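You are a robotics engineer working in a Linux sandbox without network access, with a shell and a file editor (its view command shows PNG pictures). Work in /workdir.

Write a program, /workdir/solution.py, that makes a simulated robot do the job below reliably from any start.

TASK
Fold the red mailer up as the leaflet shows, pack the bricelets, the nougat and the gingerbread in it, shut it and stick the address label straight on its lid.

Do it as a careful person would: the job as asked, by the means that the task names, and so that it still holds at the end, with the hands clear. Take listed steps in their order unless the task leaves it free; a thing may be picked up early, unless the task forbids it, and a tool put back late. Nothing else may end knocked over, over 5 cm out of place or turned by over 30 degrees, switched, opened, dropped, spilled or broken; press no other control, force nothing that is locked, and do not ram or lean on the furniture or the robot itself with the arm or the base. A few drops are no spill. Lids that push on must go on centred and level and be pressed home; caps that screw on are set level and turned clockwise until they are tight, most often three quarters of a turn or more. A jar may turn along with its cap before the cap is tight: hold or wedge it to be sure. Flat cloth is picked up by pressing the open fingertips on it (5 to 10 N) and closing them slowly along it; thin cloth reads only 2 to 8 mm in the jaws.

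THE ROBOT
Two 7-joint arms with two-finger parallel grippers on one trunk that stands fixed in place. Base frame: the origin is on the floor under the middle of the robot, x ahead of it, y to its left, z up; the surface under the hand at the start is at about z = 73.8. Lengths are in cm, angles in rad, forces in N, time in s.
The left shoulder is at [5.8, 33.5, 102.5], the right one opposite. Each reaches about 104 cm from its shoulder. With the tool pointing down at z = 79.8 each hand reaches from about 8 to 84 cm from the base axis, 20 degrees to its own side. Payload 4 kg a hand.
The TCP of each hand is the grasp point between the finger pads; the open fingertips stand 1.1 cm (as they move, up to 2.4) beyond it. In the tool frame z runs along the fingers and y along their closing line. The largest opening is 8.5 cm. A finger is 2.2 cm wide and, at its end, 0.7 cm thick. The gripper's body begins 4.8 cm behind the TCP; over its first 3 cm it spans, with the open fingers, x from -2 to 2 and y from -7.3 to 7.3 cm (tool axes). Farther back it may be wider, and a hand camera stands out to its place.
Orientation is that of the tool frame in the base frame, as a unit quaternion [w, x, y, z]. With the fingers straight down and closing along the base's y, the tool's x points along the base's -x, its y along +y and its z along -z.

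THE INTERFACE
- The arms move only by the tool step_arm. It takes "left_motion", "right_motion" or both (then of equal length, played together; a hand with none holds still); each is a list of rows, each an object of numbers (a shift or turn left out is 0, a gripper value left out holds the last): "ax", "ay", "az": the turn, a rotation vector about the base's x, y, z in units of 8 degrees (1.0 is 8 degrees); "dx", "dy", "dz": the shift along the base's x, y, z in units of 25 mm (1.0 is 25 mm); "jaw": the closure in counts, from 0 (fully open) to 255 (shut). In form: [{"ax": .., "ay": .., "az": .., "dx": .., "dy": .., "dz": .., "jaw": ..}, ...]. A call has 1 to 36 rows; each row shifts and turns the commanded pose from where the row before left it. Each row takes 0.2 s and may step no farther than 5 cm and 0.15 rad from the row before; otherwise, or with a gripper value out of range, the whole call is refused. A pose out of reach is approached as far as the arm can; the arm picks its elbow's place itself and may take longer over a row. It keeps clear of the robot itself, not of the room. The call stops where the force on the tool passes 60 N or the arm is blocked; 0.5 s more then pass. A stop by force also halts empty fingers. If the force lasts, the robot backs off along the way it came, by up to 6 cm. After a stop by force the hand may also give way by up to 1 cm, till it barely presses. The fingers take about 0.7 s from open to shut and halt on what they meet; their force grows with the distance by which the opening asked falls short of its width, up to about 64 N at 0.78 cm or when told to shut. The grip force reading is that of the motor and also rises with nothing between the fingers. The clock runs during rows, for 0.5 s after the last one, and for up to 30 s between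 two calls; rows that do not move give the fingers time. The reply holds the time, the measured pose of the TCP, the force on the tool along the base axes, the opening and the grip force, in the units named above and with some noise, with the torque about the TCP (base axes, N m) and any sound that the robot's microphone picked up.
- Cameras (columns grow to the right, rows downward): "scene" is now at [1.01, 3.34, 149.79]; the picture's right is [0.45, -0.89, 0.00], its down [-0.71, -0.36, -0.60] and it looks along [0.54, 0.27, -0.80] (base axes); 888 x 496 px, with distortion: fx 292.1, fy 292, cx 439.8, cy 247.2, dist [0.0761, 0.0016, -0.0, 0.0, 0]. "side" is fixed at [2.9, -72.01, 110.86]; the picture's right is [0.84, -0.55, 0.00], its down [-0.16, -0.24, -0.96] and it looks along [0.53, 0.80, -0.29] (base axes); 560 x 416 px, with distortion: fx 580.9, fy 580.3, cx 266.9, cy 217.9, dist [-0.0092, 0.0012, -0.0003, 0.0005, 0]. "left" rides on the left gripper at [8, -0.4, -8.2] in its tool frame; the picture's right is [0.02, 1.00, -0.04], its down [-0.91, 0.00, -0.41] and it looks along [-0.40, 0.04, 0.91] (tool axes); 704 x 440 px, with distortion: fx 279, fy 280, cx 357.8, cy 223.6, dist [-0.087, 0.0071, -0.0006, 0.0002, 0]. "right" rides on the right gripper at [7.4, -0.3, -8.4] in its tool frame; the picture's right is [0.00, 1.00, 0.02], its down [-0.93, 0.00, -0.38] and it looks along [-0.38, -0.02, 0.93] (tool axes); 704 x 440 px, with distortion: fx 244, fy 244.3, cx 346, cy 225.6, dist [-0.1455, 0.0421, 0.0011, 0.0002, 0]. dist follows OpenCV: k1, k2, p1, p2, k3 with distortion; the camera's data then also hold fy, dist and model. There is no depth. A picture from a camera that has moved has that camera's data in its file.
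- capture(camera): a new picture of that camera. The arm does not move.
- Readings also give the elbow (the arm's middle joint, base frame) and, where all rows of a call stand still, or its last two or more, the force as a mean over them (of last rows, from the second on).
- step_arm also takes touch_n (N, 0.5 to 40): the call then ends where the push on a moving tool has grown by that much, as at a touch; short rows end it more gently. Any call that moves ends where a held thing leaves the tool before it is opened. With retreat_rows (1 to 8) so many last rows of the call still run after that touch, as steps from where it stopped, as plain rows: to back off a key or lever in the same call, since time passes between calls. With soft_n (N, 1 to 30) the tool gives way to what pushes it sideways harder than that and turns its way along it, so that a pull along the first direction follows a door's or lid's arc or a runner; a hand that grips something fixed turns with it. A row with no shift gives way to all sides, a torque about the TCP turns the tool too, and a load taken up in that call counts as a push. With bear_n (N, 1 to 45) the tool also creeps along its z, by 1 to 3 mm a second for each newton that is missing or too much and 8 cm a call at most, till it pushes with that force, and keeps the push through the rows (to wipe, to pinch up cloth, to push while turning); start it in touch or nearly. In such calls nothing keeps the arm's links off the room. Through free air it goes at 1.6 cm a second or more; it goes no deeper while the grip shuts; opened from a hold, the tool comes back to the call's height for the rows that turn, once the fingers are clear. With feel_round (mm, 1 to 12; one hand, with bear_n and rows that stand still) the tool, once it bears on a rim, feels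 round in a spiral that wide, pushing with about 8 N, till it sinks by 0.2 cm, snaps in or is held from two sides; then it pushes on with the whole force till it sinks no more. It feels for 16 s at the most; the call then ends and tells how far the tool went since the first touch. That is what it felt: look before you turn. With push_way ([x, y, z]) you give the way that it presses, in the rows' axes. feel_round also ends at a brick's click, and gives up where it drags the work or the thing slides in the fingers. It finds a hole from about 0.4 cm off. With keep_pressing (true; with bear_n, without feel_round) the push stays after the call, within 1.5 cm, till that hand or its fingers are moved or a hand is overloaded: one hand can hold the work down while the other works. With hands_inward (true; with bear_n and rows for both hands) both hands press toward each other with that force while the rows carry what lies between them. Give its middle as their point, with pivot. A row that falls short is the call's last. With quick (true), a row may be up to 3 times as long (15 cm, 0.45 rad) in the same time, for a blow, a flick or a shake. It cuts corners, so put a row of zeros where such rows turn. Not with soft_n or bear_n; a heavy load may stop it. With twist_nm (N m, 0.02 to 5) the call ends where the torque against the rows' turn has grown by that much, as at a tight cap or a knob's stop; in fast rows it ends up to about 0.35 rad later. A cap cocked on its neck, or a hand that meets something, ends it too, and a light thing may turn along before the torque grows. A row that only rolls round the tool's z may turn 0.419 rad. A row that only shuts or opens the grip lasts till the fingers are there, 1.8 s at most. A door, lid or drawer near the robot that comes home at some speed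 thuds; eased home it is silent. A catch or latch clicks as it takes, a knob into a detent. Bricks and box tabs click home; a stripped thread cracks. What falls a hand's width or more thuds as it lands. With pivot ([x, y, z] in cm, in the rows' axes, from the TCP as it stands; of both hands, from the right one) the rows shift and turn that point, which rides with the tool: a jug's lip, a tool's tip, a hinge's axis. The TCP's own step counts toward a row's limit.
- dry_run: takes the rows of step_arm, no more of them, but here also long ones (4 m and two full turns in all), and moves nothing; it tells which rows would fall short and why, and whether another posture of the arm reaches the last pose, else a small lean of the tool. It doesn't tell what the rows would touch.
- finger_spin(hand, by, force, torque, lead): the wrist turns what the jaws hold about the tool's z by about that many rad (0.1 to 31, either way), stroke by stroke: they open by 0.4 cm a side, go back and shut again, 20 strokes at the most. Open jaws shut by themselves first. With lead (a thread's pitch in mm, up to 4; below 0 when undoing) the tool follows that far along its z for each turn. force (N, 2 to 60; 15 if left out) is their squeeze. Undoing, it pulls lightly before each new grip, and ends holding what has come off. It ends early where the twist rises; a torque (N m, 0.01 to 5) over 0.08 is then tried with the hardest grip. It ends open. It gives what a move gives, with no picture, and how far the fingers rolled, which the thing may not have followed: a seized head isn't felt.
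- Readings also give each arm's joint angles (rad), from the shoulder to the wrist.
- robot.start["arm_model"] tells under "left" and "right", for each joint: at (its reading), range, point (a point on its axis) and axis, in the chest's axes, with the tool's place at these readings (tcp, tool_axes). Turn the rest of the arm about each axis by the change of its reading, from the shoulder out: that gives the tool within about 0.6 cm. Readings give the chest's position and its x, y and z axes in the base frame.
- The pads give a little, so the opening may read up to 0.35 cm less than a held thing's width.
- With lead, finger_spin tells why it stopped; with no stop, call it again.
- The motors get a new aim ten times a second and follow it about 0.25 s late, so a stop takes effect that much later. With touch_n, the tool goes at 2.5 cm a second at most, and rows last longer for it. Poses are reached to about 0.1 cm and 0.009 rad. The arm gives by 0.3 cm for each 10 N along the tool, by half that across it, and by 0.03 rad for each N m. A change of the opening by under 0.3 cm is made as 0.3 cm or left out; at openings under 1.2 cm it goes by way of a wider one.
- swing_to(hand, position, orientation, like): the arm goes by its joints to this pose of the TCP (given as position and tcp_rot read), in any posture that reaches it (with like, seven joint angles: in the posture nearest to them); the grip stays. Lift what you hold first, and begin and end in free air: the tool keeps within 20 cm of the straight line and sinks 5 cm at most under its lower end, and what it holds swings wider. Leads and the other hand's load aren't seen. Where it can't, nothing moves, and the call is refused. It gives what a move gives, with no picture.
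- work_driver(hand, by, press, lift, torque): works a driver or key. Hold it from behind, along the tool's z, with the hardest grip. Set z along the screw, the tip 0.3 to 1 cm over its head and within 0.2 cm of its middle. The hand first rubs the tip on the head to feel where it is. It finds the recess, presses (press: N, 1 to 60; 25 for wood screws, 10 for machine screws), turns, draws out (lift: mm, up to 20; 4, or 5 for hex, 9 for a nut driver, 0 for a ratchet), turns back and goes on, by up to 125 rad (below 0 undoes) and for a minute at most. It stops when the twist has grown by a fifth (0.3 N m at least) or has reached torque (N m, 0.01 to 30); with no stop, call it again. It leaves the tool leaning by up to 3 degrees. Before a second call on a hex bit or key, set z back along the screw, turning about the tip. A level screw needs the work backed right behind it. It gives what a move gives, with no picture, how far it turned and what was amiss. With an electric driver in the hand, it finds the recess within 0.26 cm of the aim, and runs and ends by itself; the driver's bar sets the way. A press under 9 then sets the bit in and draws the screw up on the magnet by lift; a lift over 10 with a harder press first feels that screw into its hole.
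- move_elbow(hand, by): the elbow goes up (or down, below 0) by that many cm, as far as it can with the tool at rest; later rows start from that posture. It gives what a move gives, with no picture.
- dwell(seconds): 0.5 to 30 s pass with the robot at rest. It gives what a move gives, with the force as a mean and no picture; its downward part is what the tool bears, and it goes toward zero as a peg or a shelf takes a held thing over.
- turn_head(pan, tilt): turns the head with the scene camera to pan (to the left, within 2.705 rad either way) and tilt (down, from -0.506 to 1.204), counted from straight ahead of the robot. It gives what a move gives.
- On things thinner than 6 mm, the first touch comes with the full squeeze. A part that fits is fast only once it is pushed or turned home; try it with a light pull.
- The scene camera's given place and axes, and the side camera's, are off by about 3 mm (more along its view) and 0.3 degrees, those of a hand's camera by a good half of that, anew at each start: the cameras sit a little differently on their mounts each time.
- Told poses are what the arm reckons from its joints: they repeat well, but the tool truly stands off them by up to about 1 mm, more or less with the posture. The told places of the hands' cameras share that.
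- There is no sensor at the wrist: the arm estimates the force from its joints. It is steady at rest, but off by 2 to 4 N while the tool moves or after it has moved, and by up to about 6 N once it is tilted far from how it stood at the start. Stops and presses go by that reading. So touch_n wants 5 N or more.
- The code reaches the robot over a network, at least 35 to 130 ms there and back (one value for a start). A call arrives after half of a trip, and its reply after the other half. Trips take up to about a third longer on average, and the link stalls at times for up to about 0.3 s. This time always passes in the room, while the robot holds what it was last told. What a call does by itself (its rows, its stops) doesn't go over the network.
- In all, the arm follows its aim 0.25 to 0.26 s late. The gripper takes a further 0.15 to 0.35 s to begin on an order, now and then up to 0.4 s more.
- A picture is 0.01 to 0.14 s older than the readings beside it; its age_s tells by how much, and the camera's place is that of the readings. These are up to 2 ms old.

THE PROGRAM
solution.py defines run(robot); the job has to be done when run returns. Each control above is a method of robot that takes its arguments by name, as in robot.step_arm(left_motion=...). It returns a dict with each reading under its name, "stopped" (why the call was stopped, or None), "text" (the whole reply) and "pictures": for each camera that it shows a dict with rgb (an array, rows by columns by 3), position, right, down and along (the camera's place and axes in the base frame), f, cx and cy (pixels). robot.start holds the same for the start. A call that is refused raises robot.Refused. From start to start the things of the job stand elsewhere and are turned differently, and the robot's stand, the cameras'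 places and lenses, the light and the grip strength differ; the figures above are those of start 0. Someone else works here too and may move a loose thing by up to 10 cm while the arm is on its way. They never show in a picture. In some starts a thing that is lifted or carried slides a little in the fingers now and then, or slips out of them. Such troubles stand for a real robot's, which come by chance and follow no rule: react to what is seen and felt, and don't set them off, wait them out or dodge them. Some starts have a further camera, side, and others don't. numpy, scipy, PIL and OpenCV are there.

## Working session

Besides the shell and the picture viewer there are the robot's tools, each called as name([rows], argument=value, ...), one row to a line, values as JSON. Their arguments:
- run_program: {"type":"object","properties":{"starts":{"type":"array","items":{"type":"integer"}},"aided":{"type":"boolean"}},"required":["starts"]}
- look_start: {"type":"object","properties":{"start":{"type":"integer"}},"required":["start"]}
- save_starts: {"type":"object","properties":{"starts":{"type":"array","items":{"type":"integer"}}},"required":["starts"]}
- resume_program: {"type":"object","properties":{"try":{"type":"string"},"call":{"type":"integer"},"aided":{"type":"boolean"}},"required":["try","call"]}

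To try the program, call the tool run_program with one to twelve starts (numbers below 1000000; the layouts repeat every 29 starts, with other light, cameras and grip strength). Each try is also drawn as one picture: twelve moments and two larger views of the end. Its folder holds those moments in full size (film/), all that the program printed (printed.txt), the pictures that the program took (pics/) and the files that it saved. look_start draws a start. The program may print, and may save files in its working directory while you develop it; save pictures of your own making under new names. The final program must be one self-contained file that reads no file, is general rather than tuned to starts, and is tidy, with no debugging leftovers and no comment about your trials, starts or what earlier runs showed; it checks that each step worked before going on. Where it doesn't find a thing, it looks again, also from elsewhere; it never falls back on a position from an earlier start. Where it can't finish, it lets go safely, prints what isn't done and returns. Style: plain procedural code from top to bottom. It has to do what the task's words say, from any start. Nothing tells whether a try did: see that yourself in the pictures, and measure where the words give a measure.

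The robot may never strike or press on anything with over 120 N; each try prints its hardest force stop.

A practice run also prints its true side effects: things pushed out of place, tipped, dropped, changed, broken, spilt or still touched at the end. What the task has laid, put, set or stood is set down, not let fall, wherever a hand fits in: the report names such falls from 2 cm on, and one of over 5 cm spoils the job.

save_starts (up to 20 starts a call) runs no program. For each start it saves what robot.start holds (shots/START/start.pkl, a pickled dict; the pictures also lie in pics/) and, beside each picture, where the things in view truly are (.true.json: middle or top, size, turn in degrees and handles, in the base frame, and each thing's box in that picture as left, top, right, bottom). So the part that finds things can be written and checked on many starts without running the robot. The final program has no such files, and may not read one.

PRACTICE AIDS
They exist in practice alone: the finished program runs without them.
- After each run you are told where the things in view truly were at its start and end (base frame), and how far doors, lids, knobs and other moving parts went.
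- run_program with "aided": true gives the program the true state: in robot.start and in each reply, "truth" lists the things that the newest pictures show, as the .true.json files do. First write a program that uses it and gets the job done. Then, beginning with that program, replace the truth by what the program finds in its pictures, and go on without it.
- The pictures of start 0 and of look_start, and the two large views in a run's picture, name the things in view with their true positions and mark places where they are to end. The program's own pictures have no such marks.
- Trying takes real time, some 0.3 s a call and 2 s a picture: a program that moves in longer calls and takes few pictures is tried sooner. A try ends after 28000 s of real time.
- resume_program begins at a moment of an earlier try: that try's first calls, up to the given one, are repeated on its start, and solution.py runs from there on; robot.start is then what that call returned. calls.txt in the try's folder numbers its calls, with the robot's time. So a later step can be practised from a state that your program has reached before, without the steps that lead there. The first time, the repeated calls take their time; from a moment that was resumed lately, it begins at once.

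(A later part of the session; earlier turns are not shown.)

```bash
cd /workdir && dev/lg 064 68 5 | head -50; echo; dev/sides 058 059 064; cat dev/x_exp_065.py
```

```text
STEP 5 first_side () call 96 t 184.3  
#97 fold_ears:1159 R(13.5 9.8 2.3) g0.00/46.5 F(-1 3 1) | (0.1 -0.1 0.1) 0 bw=92 fw=90 rbe=-22
#98 fold_ears:1160 R(5.6 3.5 2.1) g0.00/46.4 F(1 1 0) | (-0.0 -0.0 0.1) 0 bw=80 fw=90 rbe=156
#99 fold_ears:1162 L(-5.0 -5.8 4.4) g0.20/59.1 F(1 3 3) R(5.6 3.5 2.1) g0.00/46.5 F(1 1 0) | (0.1 -0.0 0.1) 0 bw=80 fw=90 rbe=156
#100 fold_ears:1164 R(13.0 -0.0 3.0) g0.00/46.9 F(-2 4 0) | (0.1 -0.1 0.1) 0 fw=90 rbe=88
#101 fold_ears:1167 R(12.8 -7.9 3.0) g0.00/46.6 F(0 0 0) | (0.1 -0.1 0.1) 0 bw=80 fw=90 rbe=88
#102 fold_ears:1168 R(5.7 -3.2 3.0) g0.00/46.8 F(2 3 1) | (0.1 -0.1 0.1) 0 bw=80 fw=90 rbe=88 rfe=158
#103 fold_ears:1169 L(-5.0 -5.8 4.4) g0.20/59.9 F(1 3 4) R(5.8 -3.2 3.0) g0.00/46.5 F(1 3 2) | (0.1 -0.1 0.1) 0 bw=80 fw=90 rbe=88 rfe=158
#104 fold_ears:1170 R(14.0 -3.0 10.0) g0.00/46.4 F(-1 3 0) | (0.1 -0.1 0.1) 0 fw=90 rbe=88 rfe=89
#105 stand_back_wall:1178 R(24.0 2.0 13.1) g0.00/47.1 F(-2 3 0) | (0.1 -0.1 0.1) 0 bw=80 fw=90 lbe=-22 rfe=89
=box x=54.29 y=0.64 yaw=-90.9 back=79.9 lid=0.1 tuck=1.8 fit=0.93 | (-0.1 0.0 0.1) 0 bw=80 fw=90 lbe=-22 rfe=89
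#108 stand_back_wall:1183 R(9.5 15.6 12.0) g0.00/47.4 F(-2 2 -1) | (-0.1 0.0 0.1) 0 bw=80 fw=90 lbe=-22 rbe=88
#109 stand_back_wall:1184 R(9.5 6.4 12.0) g0.00/46.8 F(-1 4 1) | (-0.1 0.0 0.1) 0 bw=92 fw=90 lid=3 rbe=88 rlw=2
#110 stand_back_wall:1185 R(9.4 10.0 12.0) g0.00/47.3 F(1 1 1) | (-0.1 0.0 0.1) 0 bw=92 fw=90 lbe=-22 rbe=88
#111 stand_back_wall:1186 R(23.7 2.4 13.0) g0.00/46.8 F(0 3 0) | (-0.1 0.0 0.1) 0 bw=92 fw=90 lbe=-22 rfe=89
=box x=54.31 y=0.70 yaw=-90.9 back=91.9 lid=1.1 tuck=-0.5 fit=0.94 | (0.0 -0.0 0.1) 0 bw=92 fw=90 lbe=-22 rfe=89
#114 raise_flap:1204 L(-6.2 -5.8 6.5) g0.20/59.6 F(0 3 3) R(24.9 -1.5 12.5) g0.00/46.7 F(-3 4 0) | (-0.4 -0.0 3.3) 0 t12 bw=92 fw=90 lbe=-22 low=2 lwt=6
#115 raise_flap:1205 R(25.0 -1.5 4.5) g0.00/47.1 F(-3 2 1) | (-0.4 -0.0 3.2) 0 t12 bw=92 fw=91 lbe=-22 low=2 lwt=6
#116 raise_flap:1206 R(23.5 -1.5 4.5) g0.00/46.5 F(-2 1 0) | (-0.4 -0.0 3.2) 0 t12 bw=92 fw=91 lbe=-22 low=2 lwt=6
#117 raise_flap:1208 L(-4.9 -7.1 4.2) g0.20/59.2 F(-2 1 4) R(21.0 -1.5 6.0) g0.00/46.8 F(1 3 0) | (-0.1 0.2 0.1) 1 fw=70 rbe=88 rfe=89 riw=10 row=28 rwt=11
#118 raise_flap:1210 R(10.0 -1.5 11.6) g0.00/46.3 F(-1 -1 -1) | (0.0 0.1 0.1) 1 fw=70 rbe=89 rfe=89 riw=6 rlw=2 row=86 rwt=6
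#119 raise_flap:1211 L(-5.0 -5.7 4.5) g0.20/59.3 F(-1 3 5) | (-0.1 0.1 0.1) 0 fw=90 rbe=89 rfe=89 riw=5 rlw=2 row=86 rwt=5
!lowfit x=54.71 y=0.75 z=74.44 yaw=-90.2 front=90.0 back=91.9 lid=1.1 tuck=-0.5 front ear1=88.0 back ear1=85.0 outer1=90.6 fit=0.52
=box x=54.33 y=0.69 yaw=-91.2 outer1=91.0 fit=0.62 | (-0.0 0.1 0.1) 0 fw=90 rbe=89 rfe=89 riw=5 rlw=2 row=87 rwt=5
#125 roll_in:1232 R(13.6 -1.5 10.8) g6.80/0.1 F(-2 2 0) | (-0.0 0.1 0.1) 0 fw=90 rbe=88 rfe=89 riw=4 rlw=2 row=86 rwt=4
#126 roll_in:1233 R(7.5 -1.4 6.5) g6.80/0.7 F(-1 3 3) | (-0.0 0.1 0.1) 0 bw=80 fw=90 rbe=95 rfe=90 riw=16 rlw=2 row=90 rwt=69
#127 roll_in:1234 R(7.4 -1.5 4.5) g3.84/0.3 F(-2 4 4) | (-0.1 0.1 0.1) 0 bw=81 fw=90 rbe=94 rfe=90 riw=62 rlw=2 row=90 rwt=69
#128 clamp_side:1239 R(8.4 -1.5 4.3) g2.01/0.4 F(-2 4 1) | (-0.1 0.1 0.1) 0 bw=82 fw=90 rbe=90 rfe=90 riw=89 rlw=2 row=90 rwt=67
#129 clamp_side:1241 R(8.6 -1.5 2.5) g1.73/1.0 F(-2 2 1) | (-0.1 0.1 0.1) 0 bw=82 fw=90 rbe=89 rfe=90 riw=100 rlw=2 row=89 rwt=68
#130 clamp_side:1242 R(9.1 -1.5 2.6) g0.65/65.6 F(-4 3 0) | (-0.0 0.1 0.1) 0 bw=82 fw=90 rbe=90 rfe=90 riw=112 rlw=2 row=90 rwt=68
#131 clamp_side:1244 L(-5.0 -5.7 4.5) g0.20/59.0 F(1 3 7) R(9.1 -1.5 2.6) g0.65/65.9 F(-4 3 0) | (-0.0 0.1 0.1) 0 bw=83 fw=90 rbe=90 rfe=90 riw=112 rlw=2 row=90 rwt=
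#132 clamp_side:1246 R(9.1 -1.4 2.6) g0.65/65.4 F(-1 1 15) | (-0.0 0.1 0.1) 0 bw=83 fw=90 rbe=90 rfe=90 riw=112 rlw=2 row=90 rwt=68
#133 clamp_side:1247 R(9.1 -1.4 2.6) g0.65/58.5 F(-3 3 0) | (-0.0 0.1 0.1) 0 bw=83 fw=90 rbe=90 rfe=90 riw=113 rlw=2 row=90 rwt=67
#134 clamp_side:1248 R(9.1 -1.6 1.8) g2.99/0.1 F(-1 3 0) | (-0.0 0.1 0.1) 0 bw=83 fw=90 rbe=89 rfe=90 riw=105 rlw=2 row=89 rwt=63
#135 lock_side:1257 R(9.0 -1.5 8.4) g2.99/0.1 F(2 1 -1) | (-0.0 0.1 0.1) 0 fw=90 rbe=88 rfe=89 riw=69 rlw=2 row=56 rwt=39
#136 lock_side:1258 R(8.9 -1.5 8.1) g0.00/53.0 F(1 3 0) | (-0.0 0.1 0.1) 0 fw=90 rbe=88 rfe=89 riw=70 rlw=2 row=50 rwt=40
#137 lock_side:1261 R(8.9 -1.4 7.5) g0.00/52.6 F(1 1 8) | (-0.1 0.1 0.1) 1 fw=90 rbe=89 rfe=89 riw=74 rlw=2 row=50 rwt=42
#138 lock_side:1261 R(8.8 -1.4 7.5) g0.00/53.0 F(0 1 12) | (-0.1 0.2 0.1) 1 fw=90 rbe=90 rfe=89 riw=74 rlw=2 row=50 rwt=41
#139 lock_side:1261 R(8.7 -1.4 7.5) g0.00/52.8 F(0 0 15) | (-0.1 0.2 0.1) 1 fw=90 rbe=92 rfe=89 riw=74 rlw=2 row=51 rwt=41
#140 lock_side:1261 R(8.5 -1.4 7.4) g0.00/55.8 F(0 -1 20) | (-0.1 0.2 0.1) 1 fw=90 rbe=96 rfe=89 riw=74 rlw=2 row=52 rwt=41
#141 lock_side:1261 R(8.5 -1.4 7.4) g0.00/56.4 F(-1 -2 25) | (-0.1 0.2 0.1) 1 fw=90 rbe=97 rfe=89 riw=74 rlw=2 row=53 rwt=41
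#142 lock_side:1262 R(9.1 -1.5 9.9) g5.00/0.0 F(1 3 -3) | (-0.0 0.1 0.1) 0 fw=90 rbe=88 rfe=89 riw=66 rlw=2 row=49 rwt=38
#143 lock_side:1265 R(9.7 -1.4 5.7) g5.17/10.1 F(9 -3 26) | (-0.1 0.1 0.1) 1 bw=86 fw=90 rbe=80 rfe=89 riw=7 rlw=2 row=35 rwt=110
#144 clamp_side:1239 R(10.0 -1.1 5.1) g3.13/54.9 F(19 5 20) | (-0.9 0.1 0.1) 2 bw=87 fw=90 rbe=90 rfe=86 riw=-36 rlw=2 row=28 rwt=156
#145 clamp_side:1241 R(9.9 -1.1 5.1) g3.13/54.5 F(22 -2 48) | (-0.9 0.1 0.1) 2 bw=87 fw=90 rbe=90 rfe=86 riw=-40 rlw=2 row=28 rwt=159
#146 clamp_side:1242 R(10.0 -1.0 5.0) g3.13/54.7 F(15 -1 45) | (-0.9 0.1 0.1) 2 bw=87 fw=90 rbe=90 rfe=86 riw=-40 rlw=2 row=28 rwt=160
#147 clamp_side:1244 L(-5.7 -5.7 4.6) g0.20/59.2 F(-10 2 9) R(10.0 -1.0 5.0) g3.13/54.2 F(15 0 45) | (-0.9 0.1 0.1) 2 bw=87 fw=90 rbe=90 rfe=86 riw=-40 rlw=2 row=27 
#148 clamp_side:1244 L(-5.7 -5.7 4.6) g0.20/59.3 F(-10 2 9) R(10.0 -1.0 5.0) g3.13/54.4 F(15 0 45) | (-0.9 0.1 0.1) 2 bw=87 fw=90 rbe=90 rfe=86 riw=-40 rlw=2 row=27 
#149 clamp_side:1244 L(-5.7 -5.7 4.6) g0.20/59.8 F(-10 2 9) R(10.0 -1.0 5.0) g3.13/54.6 F(14 0 45) | (-0.9 0.1 0.1) 2 bw=87 fw=90 rbe=90 rfe=86 riw=-40 rlw=2 row=27 
#150 clamp_side:1249 R(10.0 -1.0 5.0) g3.13/40.2 F(15 0 45) | (-0.9 0.2 0.1) 2 bw=87 fw=90 rbe=90 rfe=86 riw=-41 rlw=2 row=27 rwt=162

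58 5 l seen 71,87 | 82/92/90/65/22 84/92/90/87/43 | n 7 86/82/97 press 1
58 6 r seen 88,87,87 | -/90/90/72/13 -/90/90/101/28 | n 7 -/88/92 press 1
59 5 l seen 76,87 | 86/90/90/73/13 86/90/90/102/29 | n 7 86/83/96 press 1
59 6 r seen 88,86,88 | -/90/91/72/13 -/90/90/104/24 | n 13 -/82/97 press 1
60 5 r seen 68,88 | 82/94/90/73/14 84/89/90/92/40 | n 7 86/85/94 press 1
60 6 l seen 88,87,89 | -/90/92/73/13 -/90/91/104/28 | n 7 -/84/95 press 1
62 5 r seen 79,92 | 87/90/90/73/12 87/91/90/101/29 | n 19 87/82/97 press 1
62 6 l seen 87,87,87 | -/90/91/72/13 -/90/90/102/25 | n 13 -/82/98 press 1
66 5 r seen 78,90 | 86/90/91/72/13 86/90/90/104/24 | n 13 87/96/84 press 0
66 6 l seen 86,87,88 | -/90/90/73/13 -/90/90/101/29 | n 7 -/79/100 press 1
67 5 r seen 66,85,85 | 79/97/92/71/15 80/94/92/61/71 | n 39 82/91/3 press 23
69 5 r seen 67,88 | 83/90/90/72/13 85/90/90/100/27 | n 7 86/83/97 press 1
69 6 l seen 87,87,88 | -/90/90/72/13 -/90/90/103/30 | n 7 -/86/93 press 1
12 5 r seen 78,92 | 87/90/90/73/13 87/90/90/104/24 | n 7 87/85/95 press 1
12 6 l seen 88,88,88 | -/90/90/72/13 -/90/90/104/25 | n 7 -/83/96 press 1
13 5 r seen 80,91 | 87/90/91/72/13 87/90/91/104/24 | n 7 87/88/92 press 0
13 6 l seen 87,87,88 | -/90/90/73/13 -/90/90/101/32 | n 7 -/86/94 press 1
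15 5 r seen 76,92 | 88/90/90/73/13 88/90/90/104/26 | n 7 88/85/95 press 1
15 6 l seen 88,88,88 | -/90/90/73/13 -/90/90/101/29 | n 7 -/81/98 press 1
18 5 l seen 77,89 | 84/90/90/72/13 85/90/90/96/32 | n 7 85/79/100 press 1
18 6 r seen 87,86,87 | -/90/90/72/13 -/90/90/103/26 | n 13 -/80/99 press 1
67 5 r seen 73,92 | 86/90/90/74/13 86/90/90/104/24 | n 7 86/81/98 press 1
67 6 l seen 87,86,87 | -/90/91/72/13 -/90/90/101/29 | n 7 -/87/93 press 1
16 5 l seen 79,91 | 88/90/91/74/13 88/90/90/104/25 | n 7 88/80/99 press 1
16 6 r seen 88,87,88 | -/90/91/72/13 -/90/90/103/26 | n 7 -/88/92 press 0
18 5 l seen 79,89 | 84/90/90/72/13 85/91/90/95/34 | n 13 85/79/100 press 1
18 6 r seen 87,87,88 | -/90/91/72/13 -/90/90/101/27 | n 7 -/78/101 press 1
42 5 r seen 79,91 | 87/90/90/72/13 87/90/90/104/24 | n 13 87/83/97 press 1
42 6 l seen 88,87,88 | -/90/90/73/13 -/90/90/102/29 | n 7 -/86/94 press 1
43 5 r seen 75,93 | 86/90/90/73/12 86/90/90/104/24 | n 7 86/87/92 press 1
43 6 l seen 88,87,87 | -/90/90/73/13 -/90/90/104/24 | n 7 -/86/94 press 1
46 5 r seen 60,73,75 | 68/96/90/48/39 68/91/90/19/105 | n 9 -/139/-27 press 5
68 5 r seen 79,91 | 80/95/90/69/16 81/94/90/69/62 | n 69 88/136/28 press 23
def first_side():
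    side = -state.holder; first = True
    def peek(tag, **ang):
        _log('PEEK', tag)
        v = look(-side); p = match_outline(v, red, mailer, {**state.box, **{(k, side): a for k, a in ang.items()}}, {'back': 8, 'x': .3, 'y': .3, 'yaw': 1})
        _log('PEEK', tag, f"{p['back']:.1f} {p['fit']:.2f}", _truth(_D['n']))
    fold_ears(side)
    stand_back_wall(side)
    roll, pivot, lean = (12, 15.5, 20)
    tool, pivot, foot = down(180, side * 0.42), vec(-side * pivot, 0, 0), vec(0, -5.85, 0.1)
    rest = state.aim[-side]
    def held(tip, wall):
        tipping, leaning = turn(Y, -side * tip), turn(X, wall)
        tcp = pivot + tipping @ (foot + leaning @ (local(state.box, rest[0]) - foot) - pivot)
        return placed(state.box, tcp), state.axes @ tipping @ leaning @ state.axes.T @ rest[1], 0
    def hook(angle, tip=0, shift=(0, 0, 0)):
        end = pivot + turn(Y, -side * tip) @ (vec(side * (9.3 + 14.55 * cos(angle)), -1.5, 14.55 * sin(angle)) - pivot)
        return at(end + 2.6 * tool[:, 2] + 1.35 * side * np.sign(tool[0, 1]) * tool[:, 1] + shift, tool)
    move({-side: [held(roll, 0)], side: [hook(-3, roll, (side * 1.5, 0, 8))]})
    go(side, hook(-3, roll, (side * 1.5, 0, 0)))
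    go(side, hook(-3, roll), step=1)
    parts = span(0, 1, 0.15)
    for pp in (parts[:4], parts[4:]):
        move({-side: [held(roll * (1 - f), lean * min(1, 3 * f)) for f in pp], side: [hook(38 * f, roll * (1 - f)) for f in pp]}, step=1)
        peek('low', outer=30)
    for k in range(2):
        for a, b in ((38, 55), (55, 70), (70, 80), (80, 88)):
            go(side, *[hook(x) for x in span(a, b, 4)]); peek(b, outer=b)
        go(-side, rest); peek('rest', outer=88)
        go(side, *[hook(x) for x in span(88, 30, 4)], hook(30, 0, (side * 2, 0, 6))); peek('down', outer=45)
        if k: break
        stand_back_wall(side)
        go(side, hook(30, 0, (side * 2, 0, 6)), hook(30)); peek('again', outer=45)
```

```bash
cd /workdir && ls runs | grep 065; grep -E "PEEK .* [0-9]+\.[0-9] |=box" runs/065_*/log.txt | cut -c1-200; ls runs/065_*/pics | tail -30
```

```text
065_start68
=box x=54.30 y=0.68 yaw=-90.9 back=79.8 lid=0.4 tuck=1.6 fit=0.93 | (-0.0 0.0 0.1) -0 t0 bw=80 fw=90 lbe=-22 rfe=89
=box x=54.29 y=0.70 yaw=-90.9 back=92.0 lid=1.0 tuck=-0.8 fit=0.90 | (0.0 0.0 0.1) -0 t0 bw=92 fw=90 lbe=-22 rfe=89
PEEK low 89.7 0.61 | (-0.2 0.1 1.8) -0 t7 bw=91 fw=70 low=2 lwt=3 rbe=88 rfe=89 riw=7 row=10 rwt=7
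PEEK low 96.2 0.93 | (-0.1 0.1 0.1) -0 t0 fw=70 rbe=88 rfe=89 riw=10 row=28 rwt=11
PEEK 55 95.5 0.92 | (-0.0 0.1 0.1) -0 t0 fw=70 rbe=88 rfe=89 riw=9 row=46 rwt=9
PEEK 70 85.6 0.91 | (-0.3 0.2 0.1) 1 t0 fw=70 rbe=88 rfe=89 riw=5 rlw=6 row=65 rwt=6
PEEK 80 86.8 0.87 | (-0.0 0.1 0.1) -0 t0 fw=70 rbe=88 rfe=89 riw=5 rlw=6 row=77 rwt=6
PEEK 88 87.2 0.87 | (-0.0 0.1 0.1) -0 t0 fw=70 rbe=89 rfe=89 riw=5 rlw=6 row=86 rwt=5
PEEK rest 92.0 1.00 | (-0.1 0.0 0.1) -0 t0 fw=90 rbe=89 rfe=89 riw=4 rlw=6 row=86 rwt=5
PEEK down 92.0 1.00 | (-0.0 0.1 0.1) -0 t0 bw=80 fw=90 lbe=-21 rfe=89
=box x=54.38 y=0.67 yaw=-91.3 back=80.2 lid=-1.4 tuck=-0.6 fit=0.67 | (-0.0 0.0 0.1) 0 t0 bw=80 fw=90 lbe=-21 rfe=89 rlw=6
=box x=54.37 y=0.65 yaw=-91.2 back=92.7 lid=-0.3 tuck=0.0 fit=0.65 | (-0.0 0.0 0.1) 0 t0 bw=92 fw=90 lbe=-21
PEEK again 92.7 1.00 | (-0.0 0.0 0.1) 0 t0 bw=92 fw=90 lbe=-21 row=41
PEEK 55 92.7 1.00 | (-0.0 0.0 0.1) 0 t0 bw=92 fw=90 rbe=89 rfe=89 rlw=7 row=54
PEEK 70 92.7 1.00 | (-0.0 0.0 0.1) 0 t0 fw=90 rbe=88 rfe=89 riw=2 rlw=32 row=68 rwt=2
PEEK 80 92.7 1.00 | (-0.2 0.1 0.3) 1 t1 fw=91 rbe=88 rfe=89 riw=2 rlw=64 row=79 rwt=2
PEEK 88 92.7 1.00 | (-0.1 0.0 0.3) 1 t2 fw=92 rbe=89 rfe=90 riw=2 rlw=86 row=89 rwt=2
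PEEK rest 92.7 1.00 | (-0.1 0.0 0.3) 0 t2 fw=92 rbe=89 rfe=90 riw=2 rlw=86 row=89 rwt=2
PEEK down 92.7 1.00 | (-0.0 0.0 0.1) 0 t0 bw=78 fw=90 lbe=-18 rfe=89
155_left.json
155_left.png
157_left.json
157_left.png
159_left.json
159_left.png
161_left.json
161_left.png
163_scene.json
163_scene.png
164_right.json
164_right.png
169_scene.json
169_scene.png
170_right.json
170_right.png
172_left.json
172_left.png
174_left.json
174_left.png
176_left.json
176_left.png
178_left.json
178_left.png
180_left.json
180_left.png
182_left.json
182_left.png
185_left.json
185_left.png
```

```bash
cd /workdir && dev/lg 064 18 5 'stand_back|raise_flap|roll_in|=box' | cut -c1-170; echo;  dev/lg 064 43 5 'stand_back|raise_flap|roll_in|=box' | cut -c1-170
```

```text
#120 stand_back_wall:1178 L(-24.1 2.0 13.0) g0.00/67.3 F(0 0 -1) | (-0.1 0.1 0.1) 0 bw=79 fw=90 lfe=91 rbe=-20
=box x=52.86 y=1.90 yaw=-90.1 back=79.4 lid=0.2 tuck=-0.4 fit=0.92 | (0.0 0.1 0.1) 0 bw=79 fw=90 lfe=91 rbe=-20
#123 stand_back_wall:1183 L(-9.5 15.5 12.0) g0.00/67.5 F(-2 -1 -2) | (0.1 0.0 0.1) 0 bw=79 fw=90 lbe=86 rbe=-20
#124 stand_back_wall:1184 L(-9.5 6.3 12.0) g0.00/68.0 F(0 2 0) | (0.1 0.0 0.1) 0 bw=92 fw=90 lbe=85 lid=2
#125 stand_back_wall:1185 L(-9.5 10.0 12.0) g0.00/67.8 F(-1 1 -1) | (0.1 0.0 0.1) 0 bw=90 fw=90 lbe=85 rbe=-20
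#126 stand_back_wall:1186 L(-23.9 1.9 13.0) g0.00/67.5 F(1 1 -1) | (0.1 0.0 0.1) 0 bw=90 fw=90 lfe=91 rbe=-20
=box x=52.83 y=1.91 yaw=-90.1 back=89.9 lid=1.4 tuck=-1.2 fit=0.96 | (0.1 0.1 0.1) 0 bw=90 fw=90 lfe=91 rbe=-20
#129 raise_flap:1204 L(-24.9 -1.5 12.6) g0.00/67.8 F(0 1 -1) R(6.3 -5.7 6.3) g0.21/77.9 F(-1 0 1) | (0.5 0.1 3.2) 0 t12 bw=89 fw=90 rbe=-20 row=2 rwt=6
#130 raise_flap:1205 L(-24.8 -1.5 4.5) g0.00/67.7 F(-3 2 1) | (0.5 0.2 3.2) 0 t12 bw=89 fw=90 rbe=-20 row=2 rwt=6
#131 raise_flap:1206 L(-23.3 -1.6 4.5) g0.00/66.7 F(-3 -1 -1) | (0.5 0.2 3.2) 0 t12 bw=89 fw=90 rbe=-20 row=2 rwt=6
#132 raise_flap:1208 L(-21.1 -1.4 6.1) g0.00/66.9 F(-4 -1 0) R(5.2 -7.3 4.0) g0.21/78.2 F(2 1 2) | (0.1 0.1 0.1) 0 fw=70 lbe=85 lfe=91 liw=10 low=28 lwt=10
#133 raise_flap:1210 L(-10.1 -1.5 11.6) g0.00/67.8 F(-3 1 0) | (0.0 -0.1 0.1) 0 fw=70 lbe=89 lfe=91 liw=6 low=85 lwt=6
#134 raise_flap:1211 R(5.2 -5.8 4.4) g0.21/78.6 F(0 -1 3) | (0.1 -0.0 0.1) 0 bw=84 fw=90 lbe=89 lfe=91 liw=5 low=86 lwt=5
=box x=52.92 y=1.82 yaw=-90.3 outer-1=90.0 fit=0.78 | (0.0 -0.1 0.1) 0 bw=84 fw=90 lbe=89 lfe=91 liw=5 low=86 lwt=5
#137 roll_in:1232 L(-13.6 -1.6 10.8) g6.79/0.1 F(-1 0 1) | (-0.1 -0.0 0.1) 0 bw=84 fw=90 lbe=89 lfe=91 liw=4 low=86 lwt=4
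#138 roll_in:1233 L(-7.4 -1.4 6.4) g6.79/0.9 F(-1 1 2) | (-0.1 -0.1 0.1) 0 bw=84 fw=90 lbe=90 lfe=90 liw=13 low=90 lwt=72
#139 roll_in:1234 L(-7.5 -1.5 4.5) g3.85/1.0 F(-2 0 3) | (0.0 -0.1 0.1) 0 bw=85 fw=90 lbe=91 lfe=90 liw=34 low=90 lwt=95
=box x=52.69 y=2.02 yaw=-89.6 back=87.6 lid=0.4 tuck=-1.3 fit=0.93 | (0.2 0.1 0.1) 0 bw=87 fw=90 lfe=90 rbe=-20

#147 stand_back_wall:1178 R(24.0 1.9 13.0) g0.00/71.8 F(-1 -2 3) | (0.0 0.1 0.2) 0 bw=75 fw=90 lbe=-14 rfe=90
=box x=51.03 y=-13.88 yaw=-88.5 back=75.3 lid=0.7 tuck=-0.6 fit=0.95 | (-0.1 0.1 0.2) 0 bw=75 fw=90 lbe=-14 rfe=90
#150 stand_back_wall:1183 R(9.4 15.5 12.0) g0.00/72.5 F(2 -2 0) | (-0.1 0.1 0.2) 0 bw=75 fw=90 lbe=-14 rbe=84
#151 stand_back_wall:1184 R(9.6 6.4 12.1) g0.00/71.9 F(-1 0 -1) | (-0.1 -0.0 0.2) 0 bw=92 fw=90 lbe=-14 lid=2 rbe=84
#152 stand_back_wall:1185 R(9.5 10.0 12.1) g0.00/71.6 F(0 -4 0) | (-0.1 0.1 0.2) 0 bw=92 fw=90 lbe=-14 rbe=84
#153 stand_back_wall:1186 R(23.8 2.0 13.0) g0.00/71.7 F(0 -2 1) | (-0.1 0.1 0.2) 0 bw=92 fw=90 lbe=-14 rfe=90
=box x=51.04 y=-13.85 yaw=-88.6 back=93.3 lid=-1.2 tuck=1.8 fit=0.92 | (-0.0 0.1 0.2) 0 bw=92 fw=90 lbe=-14 rfe=90
#156 raise_flap:1204 L(-6.2 -5.8 6.3) g0.20/87.8 F(1 1 4) R(24.9 -1.4 12.5) g0.00/71.7 F(-2 0 0) | (-0.5 0.1 3.2) 0 t11 bw=92 fw=90 lbe=-14 low=2 lwt=7
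#157 raise_flap:1205 R(24.8 -1.6 4.5) g0.00/72.4 F(-1 -1 2) | (-0.5 0.1 3.2) 0 t11 bw=92 fw=90 lbe=-14 low=2 lwt=7
#158 raise_flap:1206 R(23.5 -1.5 4.5) g0.00/72.1 F(1 -1 0) | (-0.5 0.1 3.2) 0 t11 bw=92 fw=90 lbe=-14 low=2 lwt=7
#159 raise_flap:1208 L(-5.0 -7.3 4.1) g0.20/88.1 F(1 0 3) R(21.1 -1.5 6.0) g0.00/72.4 F(1 -1 1) | (0.1 0.1 0.2) 0 fw=70 rbe=84 rfe=90 riw=11 row=26 rwt=11
#160 raise_flap:1210 R(10.0 -1.5 11.6) g0.00/72.0 F(1 -1 0) | (-0.0 0.2 0.2) 1 fw=70 rbe=89 rfe=90 riw=6 row=86 rwt=6
#161 raise_flap:1211 L(-5.0 -5.7 4.4) g0.20/88.3 F(1 1 6) | (-0.0 0.2 0.2) 0 bw=86 fw=90 rbe=89 rfe=90 riw=5 row=86 rwt=5
=box x=51.28 y=-13.79 yaw=-88.4 outer1=89.3 fit=0.78 | (0.0 -0.1 0.2) -1 bw=86 fw=90 rbe=89 rfe=90 riw=5 row=86 rwt=5
#164 roll_in:1232 R(13.6 -1.5 10.8) g6.84/0.1 F(-1 -1 3) | (0.0 -0.1 0.2) -1 bw=86 fw=90 rbe=89 rfe=90 riw=4 row=86 rwt=4
#165 roll_in:1233 R(7.4 -1.5 6.5) g6.84/0.6 F(0 -1 2) | (0.0 -0.1 0.2) -1 bw=86 fw=90 rbe=90 rfe=90 riw=12 row=90 rwt=73
#166 roll_in:1234 R(7.5 -1.4 4.5) g4.16/0.6 F(-2 0 3) | (0.1 -0.2 0.2) -1 bw=86 fw=90 rbe=90 rfe=90 riw=24 row=90 rwt=104
=box x=51.05 y=-13.83 yaw=-88.9 back=88.1 lid=-0.4 tuck=2.0 fit=0.96 | (-0.0 0.0 0.2) 0 bw=87 fw=90 lbe=-14 rfe=90
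```

```bash
cd /workdir && for f in runs/058_* runs/059_* runs/064_*; do echo -n "$(basename $f) "; sed -n '/^STEP 4 /,/^STEP 5 /p' $f/log.txt | grep -E "^=box" | head -1 | sed -E 's/.*(back=[0-9.]+ lid=[-0-9.]+).*(front=[0-9.]+ fit=[0-9.]+).*t0 ?(bw=[0-9]+)?.*/\1 \2 \3/' | tr '\n' ' '; sed -n '/^STEP 4 /,/^STEP 5 /p' $f/log.txt | grep -oE "bw=[0-9]+" | cut -c4- | sort -n | tail -1 | tr '\n' ' ';  sed -n '/^STEP 4 /,/^STEP 5 /p' $f/log.txt | grep -oE "[lr]lw=[-0-9]+" | tail -1 | tr '\n' ' '; echo; done
```

```text
058_start58 back=89.4 lid=-4.6 front=36.7 fit=0.91  152 
058_start59 back=87.6 lid=5.9 front=36.5 fit=0.84  158 
058_start60 back=89.6 lid=-4.2 front=36.1 fit=0.93  153 
058_start62 back=91.1 lid=-1.0 front=36.6 fit=0.87  157 
058_start64 
058_start66 back=90.5 lid=0.1 front=37.0 fit=0.87  156 
058_start67 back=84.5 lid=-1.5 front=37.5 fit=0.99  148 
058_start69 back=89.8 lid=-3.5 front=35.6 fit=0.91  153 
059_start12 back=97.0 lid=-5.0 front=37.4 fit=0.93  154 
059_start13 back=97.2 lid=-0.6 front=36.3 fit=0.90  158 
059_start14 
059_start15 back=92.7 lid=0.1 front=36.3 fit=0.90  155 
059_start16 
059_start17 52 
059_start18 back=89.4 lid=-0.3 front=36.5 fit=0.89  156 
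059_start67 back=95.9 lid=-3.0 front=37.3 fit=0.90  154 
064_start16 back=97.9 lid=-3.9 front=36.4 fit=0.89  157 
064_start18 back=89.8 lid=-0.1 front=36.4 fit=0.88  157 
064_start42 back=96.5 lid=-4.8 front=35.9 fit=0.90  157 llw=8 
064_start43 back=94.8 lid=-1.5 front=36.3 fit=0.92  154 
064_start46 back=72.8 lid=-1.8 front=37.7 fit=0.96 bw=72 139 llw=8 
064_start68 back=97.9 lid=-2.4 front=37.1 fit=0.90  157 
```

```bash
cd /workdir && ALL=1 W=150 dev/lg 064 43 13 | sed -E 's/\| \([-0-9. ]+\) -?[0-9]+ .*//' | head -42; for f in runs/058_* runs/059_* runs/064_* runs/054_* runs/057_*; do s=$(grep -E "peel_label" $f/log.txt | grep -oE "L\([^)]*\) g[0-9.]+/[0-9.]+" | grep -oE "g0\.[0-9]+/[0-9.]+" | tr '\n' ' '); t=$(grep -E "lay_label" $f/log.txt | grep -oE "L\([^)]*\) g[0-9.]+/[0-9.]+" | grep -oE "g0\.[0-9]+/[0-9.]+" | tr '\n' ' '); [ -n "$s" ] && echo "$(basename $f) $s | $t"; done
```

```text
STEP 13 take_label () call 368 t 668.8  
#369 go_home:672 L(-42.8 1.4 30.2) g8.52/0.0 F(-1 0 -2) R(16.6 -2.6 30.2) g8.36/0.1 F(-2 0 -2) 
#370 go_home:672 L(-43.5 1.4 30.8) g8.52/0.1 F(-1 1 -1) R(16.3 -2.7 30.7) g8.36/0.0 F(-1 -1 -1) 
#371 swing_home:267 R(16.3 -2.7 30.8) g8.36/0.1 F(-2 -1 -1) 
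=box x=51.54 y=-13.58 yaw=-85.7 fit=1.00 
#373 swing_home:267 L(-43.6 1.8 30.9) g8.52/0.0 F(-1 1 -1) 
=label x=52.93 y=22.34 z=82.02 yaw=-79.7 length=10.0 width=7.45 fit=1.00 | err (-0.0 -0.0 -0.1) 0.3 [10.0, 9.1, 0.0] t0
#375 peel_label:1464 L(-0.0 3.0 9.0) g8.52/0.1 F(0 0 -1) 
=label x=53.05 y=22.34 z=82.02 yaw=-79.9 length=9.9 width=7.40 fit=1.00 | err (0.1 -0.0 -0.1) 0.1 [10.0, 9.1, 0.0] t0
#377 peel_label:1468 L(-7.9 -5.9 12.1) g1.96/0.0 F(-2 1 -1) 
#378 peel_label:1472 L(-8.5 -5.1 8.0) g1.96/0.2 F(3 0 1) 
#379 peel_label:1473 L(-7.4 -4.7 -0.0) g1.96/0.0 F(4 0 2) 
#380 peel_label:1474 L(-2.7 -3.1 -0.0) g1.96/0.0 F(3 0 2) 
#381 peel_label:1476 L(-2.8 -3.0 -0.0) g1.23/0.0 F(3 0 1) 
#382 peel_label:1477 L(-2.8 -3.0 -0.0) g0.33/0.2 F(3 0 1) 
#383 peel_label:1476 L(-2.8 -3.0 -0.0) g1.33/0.5 F(3 0 1) 
#384 peel_label:1477 L(-2.8 -3.0 0.0) g0.23/0.4 F(3 0 1) 
#385 peel_label:1476 L(-2.8 -3.0 0.0) g1.36/0.1 F(3 0 1) 
#386 peel_label:1477 L(-2.8 -3.1 0.1) g0.04/86.9 F(3 1 4) 
#387 peel_label:1481 L(-1.3 -1.0 9.0) g0.23/86.5 F(3 1 2) 
#388 carry_label:1497 L(-28.0 1.8 9.3) g0.23/87.6 F(2 1 2) 
#389 carry_label:1499 L(-28.0 1.8 9.3) g0.23/87.8 F(3 1 1) 
!TEXT left hand out of reach, approached as far as the arm can: row 1  
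#390 carry_label:1497 L(-15.3 -0.7 9.4) g0.23/87.3 F(3 0 2) 
#391 carry_label:1497 L(-2.9 -3.0 9.5) g0.16/85.8 F(3 1 2) 
#392 take_label:1512 R(-1.0 2.1 17.3) g8.36/0.0 F(0 0 -2) 
#393 take_label:1514 L(-2.9 -3.0 9.5) g0.16/86.9 F(3 0 2) 
#394 take_label:1515 L(-2.9 -3.0 9.5) g0.12/86.0 F(3 0 2) R(-1.0 2.1 17.4) g8.36/0.0 F(1 0 -2) 
=label x=51.45 y=-15.45 z=90.57 yaw=-73.1 front=91.4 back=89.7 lid=89.7 tuck=90.0 front ear-1=90.0 back ear-1=90.0 wing-1=95.0 outer-1=90.0 top-1=90.0
#397 take_label:1514 L(-2.8 -3.1 9.5) g0.12/86.6 F(4 2 3) 
#398 take_label:1515 L(-2.9 -3.1 9.5) g0.23/87.1 F(4 2 2) R(-1.7 2.4 17.4) g8.36/0.0 F(0 1 -2) 
=label x=50.80 y=-15.86 z=90.56 yaw=-84.8 front=91.4 back=89.7 lid=89.7 tuck=90.0 front ear-1=90.0 back ear-1=90.0 wing-1=95.0 outer-1=90.0 top-1=90.0
STEP 14 lay_label () call 400 t 731.5  
#401 lay_label:1530 L(-1.0 -2.3 6.5) g0.23/86.9 F(2 1 1) R(8.0 3.1 12.9) g8.36/0.0 F(-1 0 1) 
#402 lay_label:1531 L(-2.4 -3.0 1.8) g0.00/85.1 F(2 1 0) 
#403 lay_label:1532 R(1.5 1.2 2.7) g3.56/0.0 F(0 0 0) 
#404 lay_label:1533 R(1.4 1.5 -0.0) g3.56/0.3 F(-1 1 8) 
#405 lay_label:1534 L(-2.5 -3.0 1.7) g0.00/85.3 F(1 1 -3) R(1.4 1.5 -0.0) g3.56/0.7 F(-1 1 8) 
#406 lay_label:1535 L(-2.4 -3.0 2.4) g1.48/0.2 F(3 3 0) 
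#407 lay_label:1536 L(-6.2 -4.5 2.4) g1.48/0.0 F(2 1 1) 
#408 lay_label:1537 L(-15.2 -3.5 7.4) g1.48/0.1 F(2 1 1) 
#409 lay_label:1541 R(-0.0 1.0 -0.1) g4.45/0.9 F(0 -3 7) 
058_start58 g0.15/1.1 g0.15/0.3 g0.03/44.3 g0.03/44.1  | g0.03/44.7 g0.03/44.2 g0.03/43.8 
058_start59 g0.36/0.0 g0.28/0.0 g0.03/61.9 g0.03/61.8  | g0.03/62.3 g0.03/61.7 g0.03/61.9 
058_start60 g0.32/0.0 g0.29/0.0 g0.04/50.6 g0.04/50.8  | g0.04/50.9 g0.04/50.7 g0.04/51.2 
058_start62 g0.20/0.1 g0.23/0.0 g0.03/35.9 g0.17/35.4  | g0.03/34.7 g0.03/34.8 g0.03/34.9 
058_start66 g0.24/0.0 g0.03/33.0 g0.03/32.2  | g0.03/33.0 g0.03/33.1 g0.03/33.0 
058_start69 g0.21/0.0 g0.23/0.0 g0.05/25.1 g0.05/25.3  | g0.05/25.1 g0.05/25.4 g0.05/25.7 
059_start12 g0.29/0.1 g0.21/0.1 g0.05/52.2 g0.05/52.3  | g0.05/51.6 g0.05/52.0 g0.05/52.4 
059_start15 g0.33/0.0 g0.23/0.1 g0.04/56.0 g0.04/55.9  | g0.04/55.8 g0.04/55.8 g0.04/56.1 
059_start18 g0.24/0.1 g0.28/0.1 g0.03/76.4 g0.03/76.6  | g0.03/77.0 
059_start67 g0.23/0.2 g0.04/10.9 g0.04/10.6  | g0.04/10.3 g0.04/10.9 g0.08/10.6 
064_start16 g0.24/0.0 g0.03/28.2 g0.03/28.5  | g0.03/28.3 g0.03/28.4 g0.03/28.4 
064_start18 g0.35/0.0 g0.03/34.5 g0.03/33.6  | g0.03/33.9 g0.03/34.0 g0.03/34.1 
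064_start42 g0.19/0.0 g0.19/0.0 g0.03/14.6 g0.00/12.7  | g0.00/12.8 g0.00/13.2 g0.00/12.8 
064_start43 g0.33/0.2 g0.23/0.4 g0.04/86.9 g0.23/86.5  | g0.23/86.9 g0.00/85.1 g0.00/85.3 
054_start31 g0.03/71.3 g0.03/71.7  | g0.03/71.4 g0.03/71.6 g0.03/71.7 
054_start32 g0.32/0.0 g0.28/0.1 g0.04/35.8 g0.00/33.9  | g0.04/35.9 g0.04/36.1 g0.04/35.9 
054_start34 g0.32/0.1 g0.23/0.1 g0.03/56.0 g0.03/56.3  | g0.03/56.0 g0.03/55.4 g0.03/56.1 
054_start35 g0.32/0.1 g0.21/0.0 g0.04/28.4 g0.04/28.3  | g0.04/28.7 g0.04/28.5 g0.04/28.8 
054_start36 g0.28/0.1 g0.04/22.7 g0.04/22.8  | g0.04/23.0 g0.04/22.5 g0.04/22.5 
054_start39 g0.20/0.2 g0.25/0.5 g0.05/83.9 g0.05/84.7  | g0.05/84.7 g0.05/84.8 g0.05/85.0 
054_start40 g0.28/0.1 g0.20/0.0 g0.04/84.7 g0.04/84.8  | g0.04/84.7 g0.04/84.6 g0.04/84.5 
057_start32 g0.24/0.0 g0.28/0.1 g0.04/36.4 g0.04/36.3  | g0.04/35.9 g0.04/36.3 g0.04/36.2 
```

```bash
cd /workdir && cat dev/ed.py; grep -n "def set_back\|def fold_ears\|def build_side\|def lay_label" src/*.py; cat src/g_lid.py
```

```text
def sub(f,*pairs):
    import glob
    f=glob.glob(f'/workdir/src/{f}_*.py')[0] if len(f)==1 else f
    s=open(f).read()
    for a,b in pairs:
        assert a in s,(f,a)
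        s=s.replace(a,b)
    open(f,'w').write(s)
def put(f,name,text):
    """replace the top-level function `name` by text"""
    import glob,re
    f=glob.glob(f'/workdir/src/{f}_*.py')[0]; s=open(f).read()
    m=re.search(r'^def '+name+r'\(.*?(?=^[^\s)]|\Z)',s,re.M|re.S); assert m,name
    open(f,'w').write(s[:m.start()]+(text.strip('\n')+'\n\n\n' if text.strip() else '')+s[m.end():])
src/f_fold.py:138:def set_back():
src/f_fold.py:171:def fold_ears(side):
src/f_fold.py:293:def build_side(side, first):
src/h_label.py:90:def lay_label():
# ---------------------------------------------------------------- the lid

FINGERTIPS = np.array([(i * x, j * y, z) for i in (-1, 1) for j in (-1, 1) for x, y, z in ((1.1, 0.7, 0), (0.7, 1.35, -0.5))])


def lid_end(lean, back=84):
    """The middle of the crease between lid and tuck, with the lid leaning forward from upright."""
    return vec(0, 5.85 + 7.2 * cos(back) - 11.4 * sin(lean), 0.1 + 7.2 * sin(back) + 11.4 * cos(lean))


def on_tuck(side, lean=-2.5, tuck=0.0, opening=0.0, radius=3.6):
    """The jaws over the tuck's end, with the tuck leaning forward from upright."""
    point = lid_end(lean) + vec(side * (2.24 + 0.35 * radius), -radius * sin(tuck), radius * cos(tuck))
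    return at(point, turn(X, tuck) @ down(-side * 90, side * 0.35), opening)


def fold_wing(side):
    """One hand steadies the lid by its tuck; the other folds a wing far enough in for it to pass the side wall."""
    def tool(angle):
        return down(180, side * 0.45, np.interp(angle, [60, 165], [0, -0.4]))

    def behind(angle):
        normal = vec(side * sin(angle), cos(angle), 0)
        finger = 0.1 + np.max(-FINGERTIPS @ tool(angle).T @ normal)
        return at(vec(side * (8.5 + 4.6 * cos(angle)), 6.9 - 4.6 * sin(angle), 13.8) + finger * normal, tool(angle))

    creases = {**OPEN_BOX, ("wing", side): 20}
    move({-side: [at((-side * 20, 0, 26), down(180, -side * 0.35), 5)], side: [at((side * 22, 2, 18), tool(0))]})
    for _ in range(3):
        locate(creases, [side])
        go(-side, on_tuck(-side, opening=5, radius=9), on_tuck(-side, opening=5))
        go(-side, *[on_tuck(-side, opening=g) for g in span(5, 0, 1)])
        wait(0.5)
        if pinching(-side):
            break
        go(-side, on_tuck(-side, opening=5, radius=9))
    else:
        raise Trouble("the tuck could not be taken")
    for farthest in (170, 174, 178):
        go(side, at((side * 19, 10.5, 15), tool(0)), *[behind(a) for a in span(-25, farthest, 12)])
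        wait(3)
        go(side, *[behind(a) for a in span(farthest, 80, 10)], at((side * 20, 0, 17), tool(0)))
        locate(creases, [side], ({("wing", side): 95}, {("wing", side): 10}))
        if state.box["wing", side] > 87:
            return
    raise Trouble("a wing did not stay folded")


def fold_wings():
    side = state.holder = RIGHT if state.box["y"] > 0 else LEFT
    go(RIGHT, home(RIGHT))
    swing_home(RIGHT)
    fold_wing(side)
    go(-side, on_tuck(-side, opening=4))
    go(-side, on_tuck(-side, opening=4, radius=9), at((-side * 22, 2, 26), down(180, -side * 0.35)))
    fold_wing(-side)


def side_view(side):
    """Where a hand's camera sees the lid from the side."""
    return at((side * 24, 1, 12), down(side * 90, side * 0.4), OPEN)


def fold_tuck():
    """The hand that is still on the tuck turns it down while the other holds the box by its side wall."""
    side, tool = state.holder, down(180, 0, -0.25)
    u = -side * 9.08
    shift_elbow(side, -10)
    go(-side, at((-side * 16, -4, 14), tool, 3), at((u, -4.5, 10), tool, 3), at((u, -3.6, 5.3), tool, 3))
    go(-side, at((u, -3.6, 5.3), tool))
    go(side, *[on_tuck(side, -2.5 - 17.5 * f, 75 * f) for f in span(0, 1, 0.1)])
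    wait(3)
    go(side, *[on_tuck(side, -20 + 16 * f, 75 - 25 * f) for f in span(0, 1, 0.2)])
    go(side, on_tuck(side, -4, 50, 4))
    go(side, on_tuck(side, -4, 50, 4, 9))
    go(-side, at((u, -3.6, 5.3), tool, 3))
    go(-side, at((u, -4.5, 10), tool, 3), at((-side * 22, -3, 12), tool, 3))
    go(side, at((side * 6, 2, 28), down(-side * 90, side * 0.35), 4), at((side * 26, 0, 28), down(-side * 120), 4))
    swing_home(side)
    move({s: [side_view(s)] for s in SIDES})
    locate({**OPEN_BOX, "tuck": 15}, SIDES, ({"tuck": 54}, {"tuck": 10}))
    if state.box["tuck"] < 35:
        raise Trouble("the tuck did not stay folded")


def tuck_in(side):
    """Jaws astride the lid's end curl the tuck in behind the front wall, while the other hand backs the box."""
    def touching(point, pitch, opening, finger):
        tool = turn(X, pitch) @ down(side * 90, side * 0.4)
        return at(point + vec(side * 1.8, -0.4 * sin(pitch), 0.4 * cos(pitch)), tool, opening, finger * np.sign(tool[1, 1]))

    def spanning(lean, fold, radius, pitch, opening=None, away=0.0):
        tuck = lean + fold
        away += 0.1 + max(0, 0.7 * cos(tuck - pitch), 1.35 * cos(tuck - pitch) - 0.5 * sin(tuck - pitch))
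        point = lid_end(lean, 88) + radius * vec(0, -sin(tuck), cos(tuck)) + away * vec(0, cos(tuck), sin(tuck))
        return touching(point, pitch, opening or radius * sin(fold) / cos(lean - pitch) + 0.2, -1)

    def on_lid(lean, pitch, opening):
        point = lid_end(lean, 88) + 3.3 * vec(0, sin(lean), -cos(lean)) + 0.1 * vec(0, cos(lean), sin(lean))
        return touching(point, pitch, opening, 1)

    lean, fold = np.clip(state.box["back"] + state.box["lid"] - 90, -10, 50), state.box["tuck"]
    backing = down(0, -side * 0.15, 0.1)
    move({side: [at((side * 20, 6, 28), down(side * 90, side * 0.4), OPEN), spanning(lean, 47 - lean, 2.5, 0, OPEN, 5)],
          -side: [at((-side * 24, 8, 14), down(-side * 45), OPEN), at((-side * 24, 12, 12), down(0), OPEN)]})
    go(side, *[spanning(lean + (50 - lean) * f, fold + (66 - fold) * f, 2 + 0.8 * f, 0, OPEN) for f in span(0, 1, 0.1)])
    go(-side, at((-side * 18, 11, 6), backing, OPEN), at((0, 10.5, 5), backing, OPEN))
    go(-side, at((0, 7, 5), backing, OPEN), step=1)
    go(side, *[spanning(50 + 2 * f, 66 + 44 * f, 2.8 + 0.8 * f, 17 * f) for f in span(0, 1, 0.08)])
    go(side, *[spanning(52 + 16 * f, 110 - 6 * f, 3.6 - 0.4 * f, 17 + 10 * f) for f in span(0, 1, 0.2)])
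    go(side, on_lid(69, 20, 4.3))
    go(-side, at((0, 11, 8), backing, OPEN), at((-side * 18, 11, 18), backing, OPEN))
    go(side, on_lid(69, 15, 4.6), on_lid(70, 0, 6.5), on_lid(72, 0, OPEN), step=0.5, turn_step=0.06)
    go(side, *[on_lid(a, 0, OPEN) for a in span(72, 93, 2)], touch_n=10)
    go(side, here(side, (side * 3, 0, 9)))


def shut_lid():
    for _ in range(3):
        tuck_in(state.holder)
        move({side: [side_view(side)] for side in SIDES})
        locate({"front": 3, "back": 3, "lid": 10, "tuck": 10}, SIDES,
               ({"back": 90, "lid": 90, "tuck": 90}, {"back": 88, "lid": 45, "tuck": 60}))
        if state.box["back"] + state.box["lid"] > 172:
            return
    raise Trouble("the lid did not stay shut")
```

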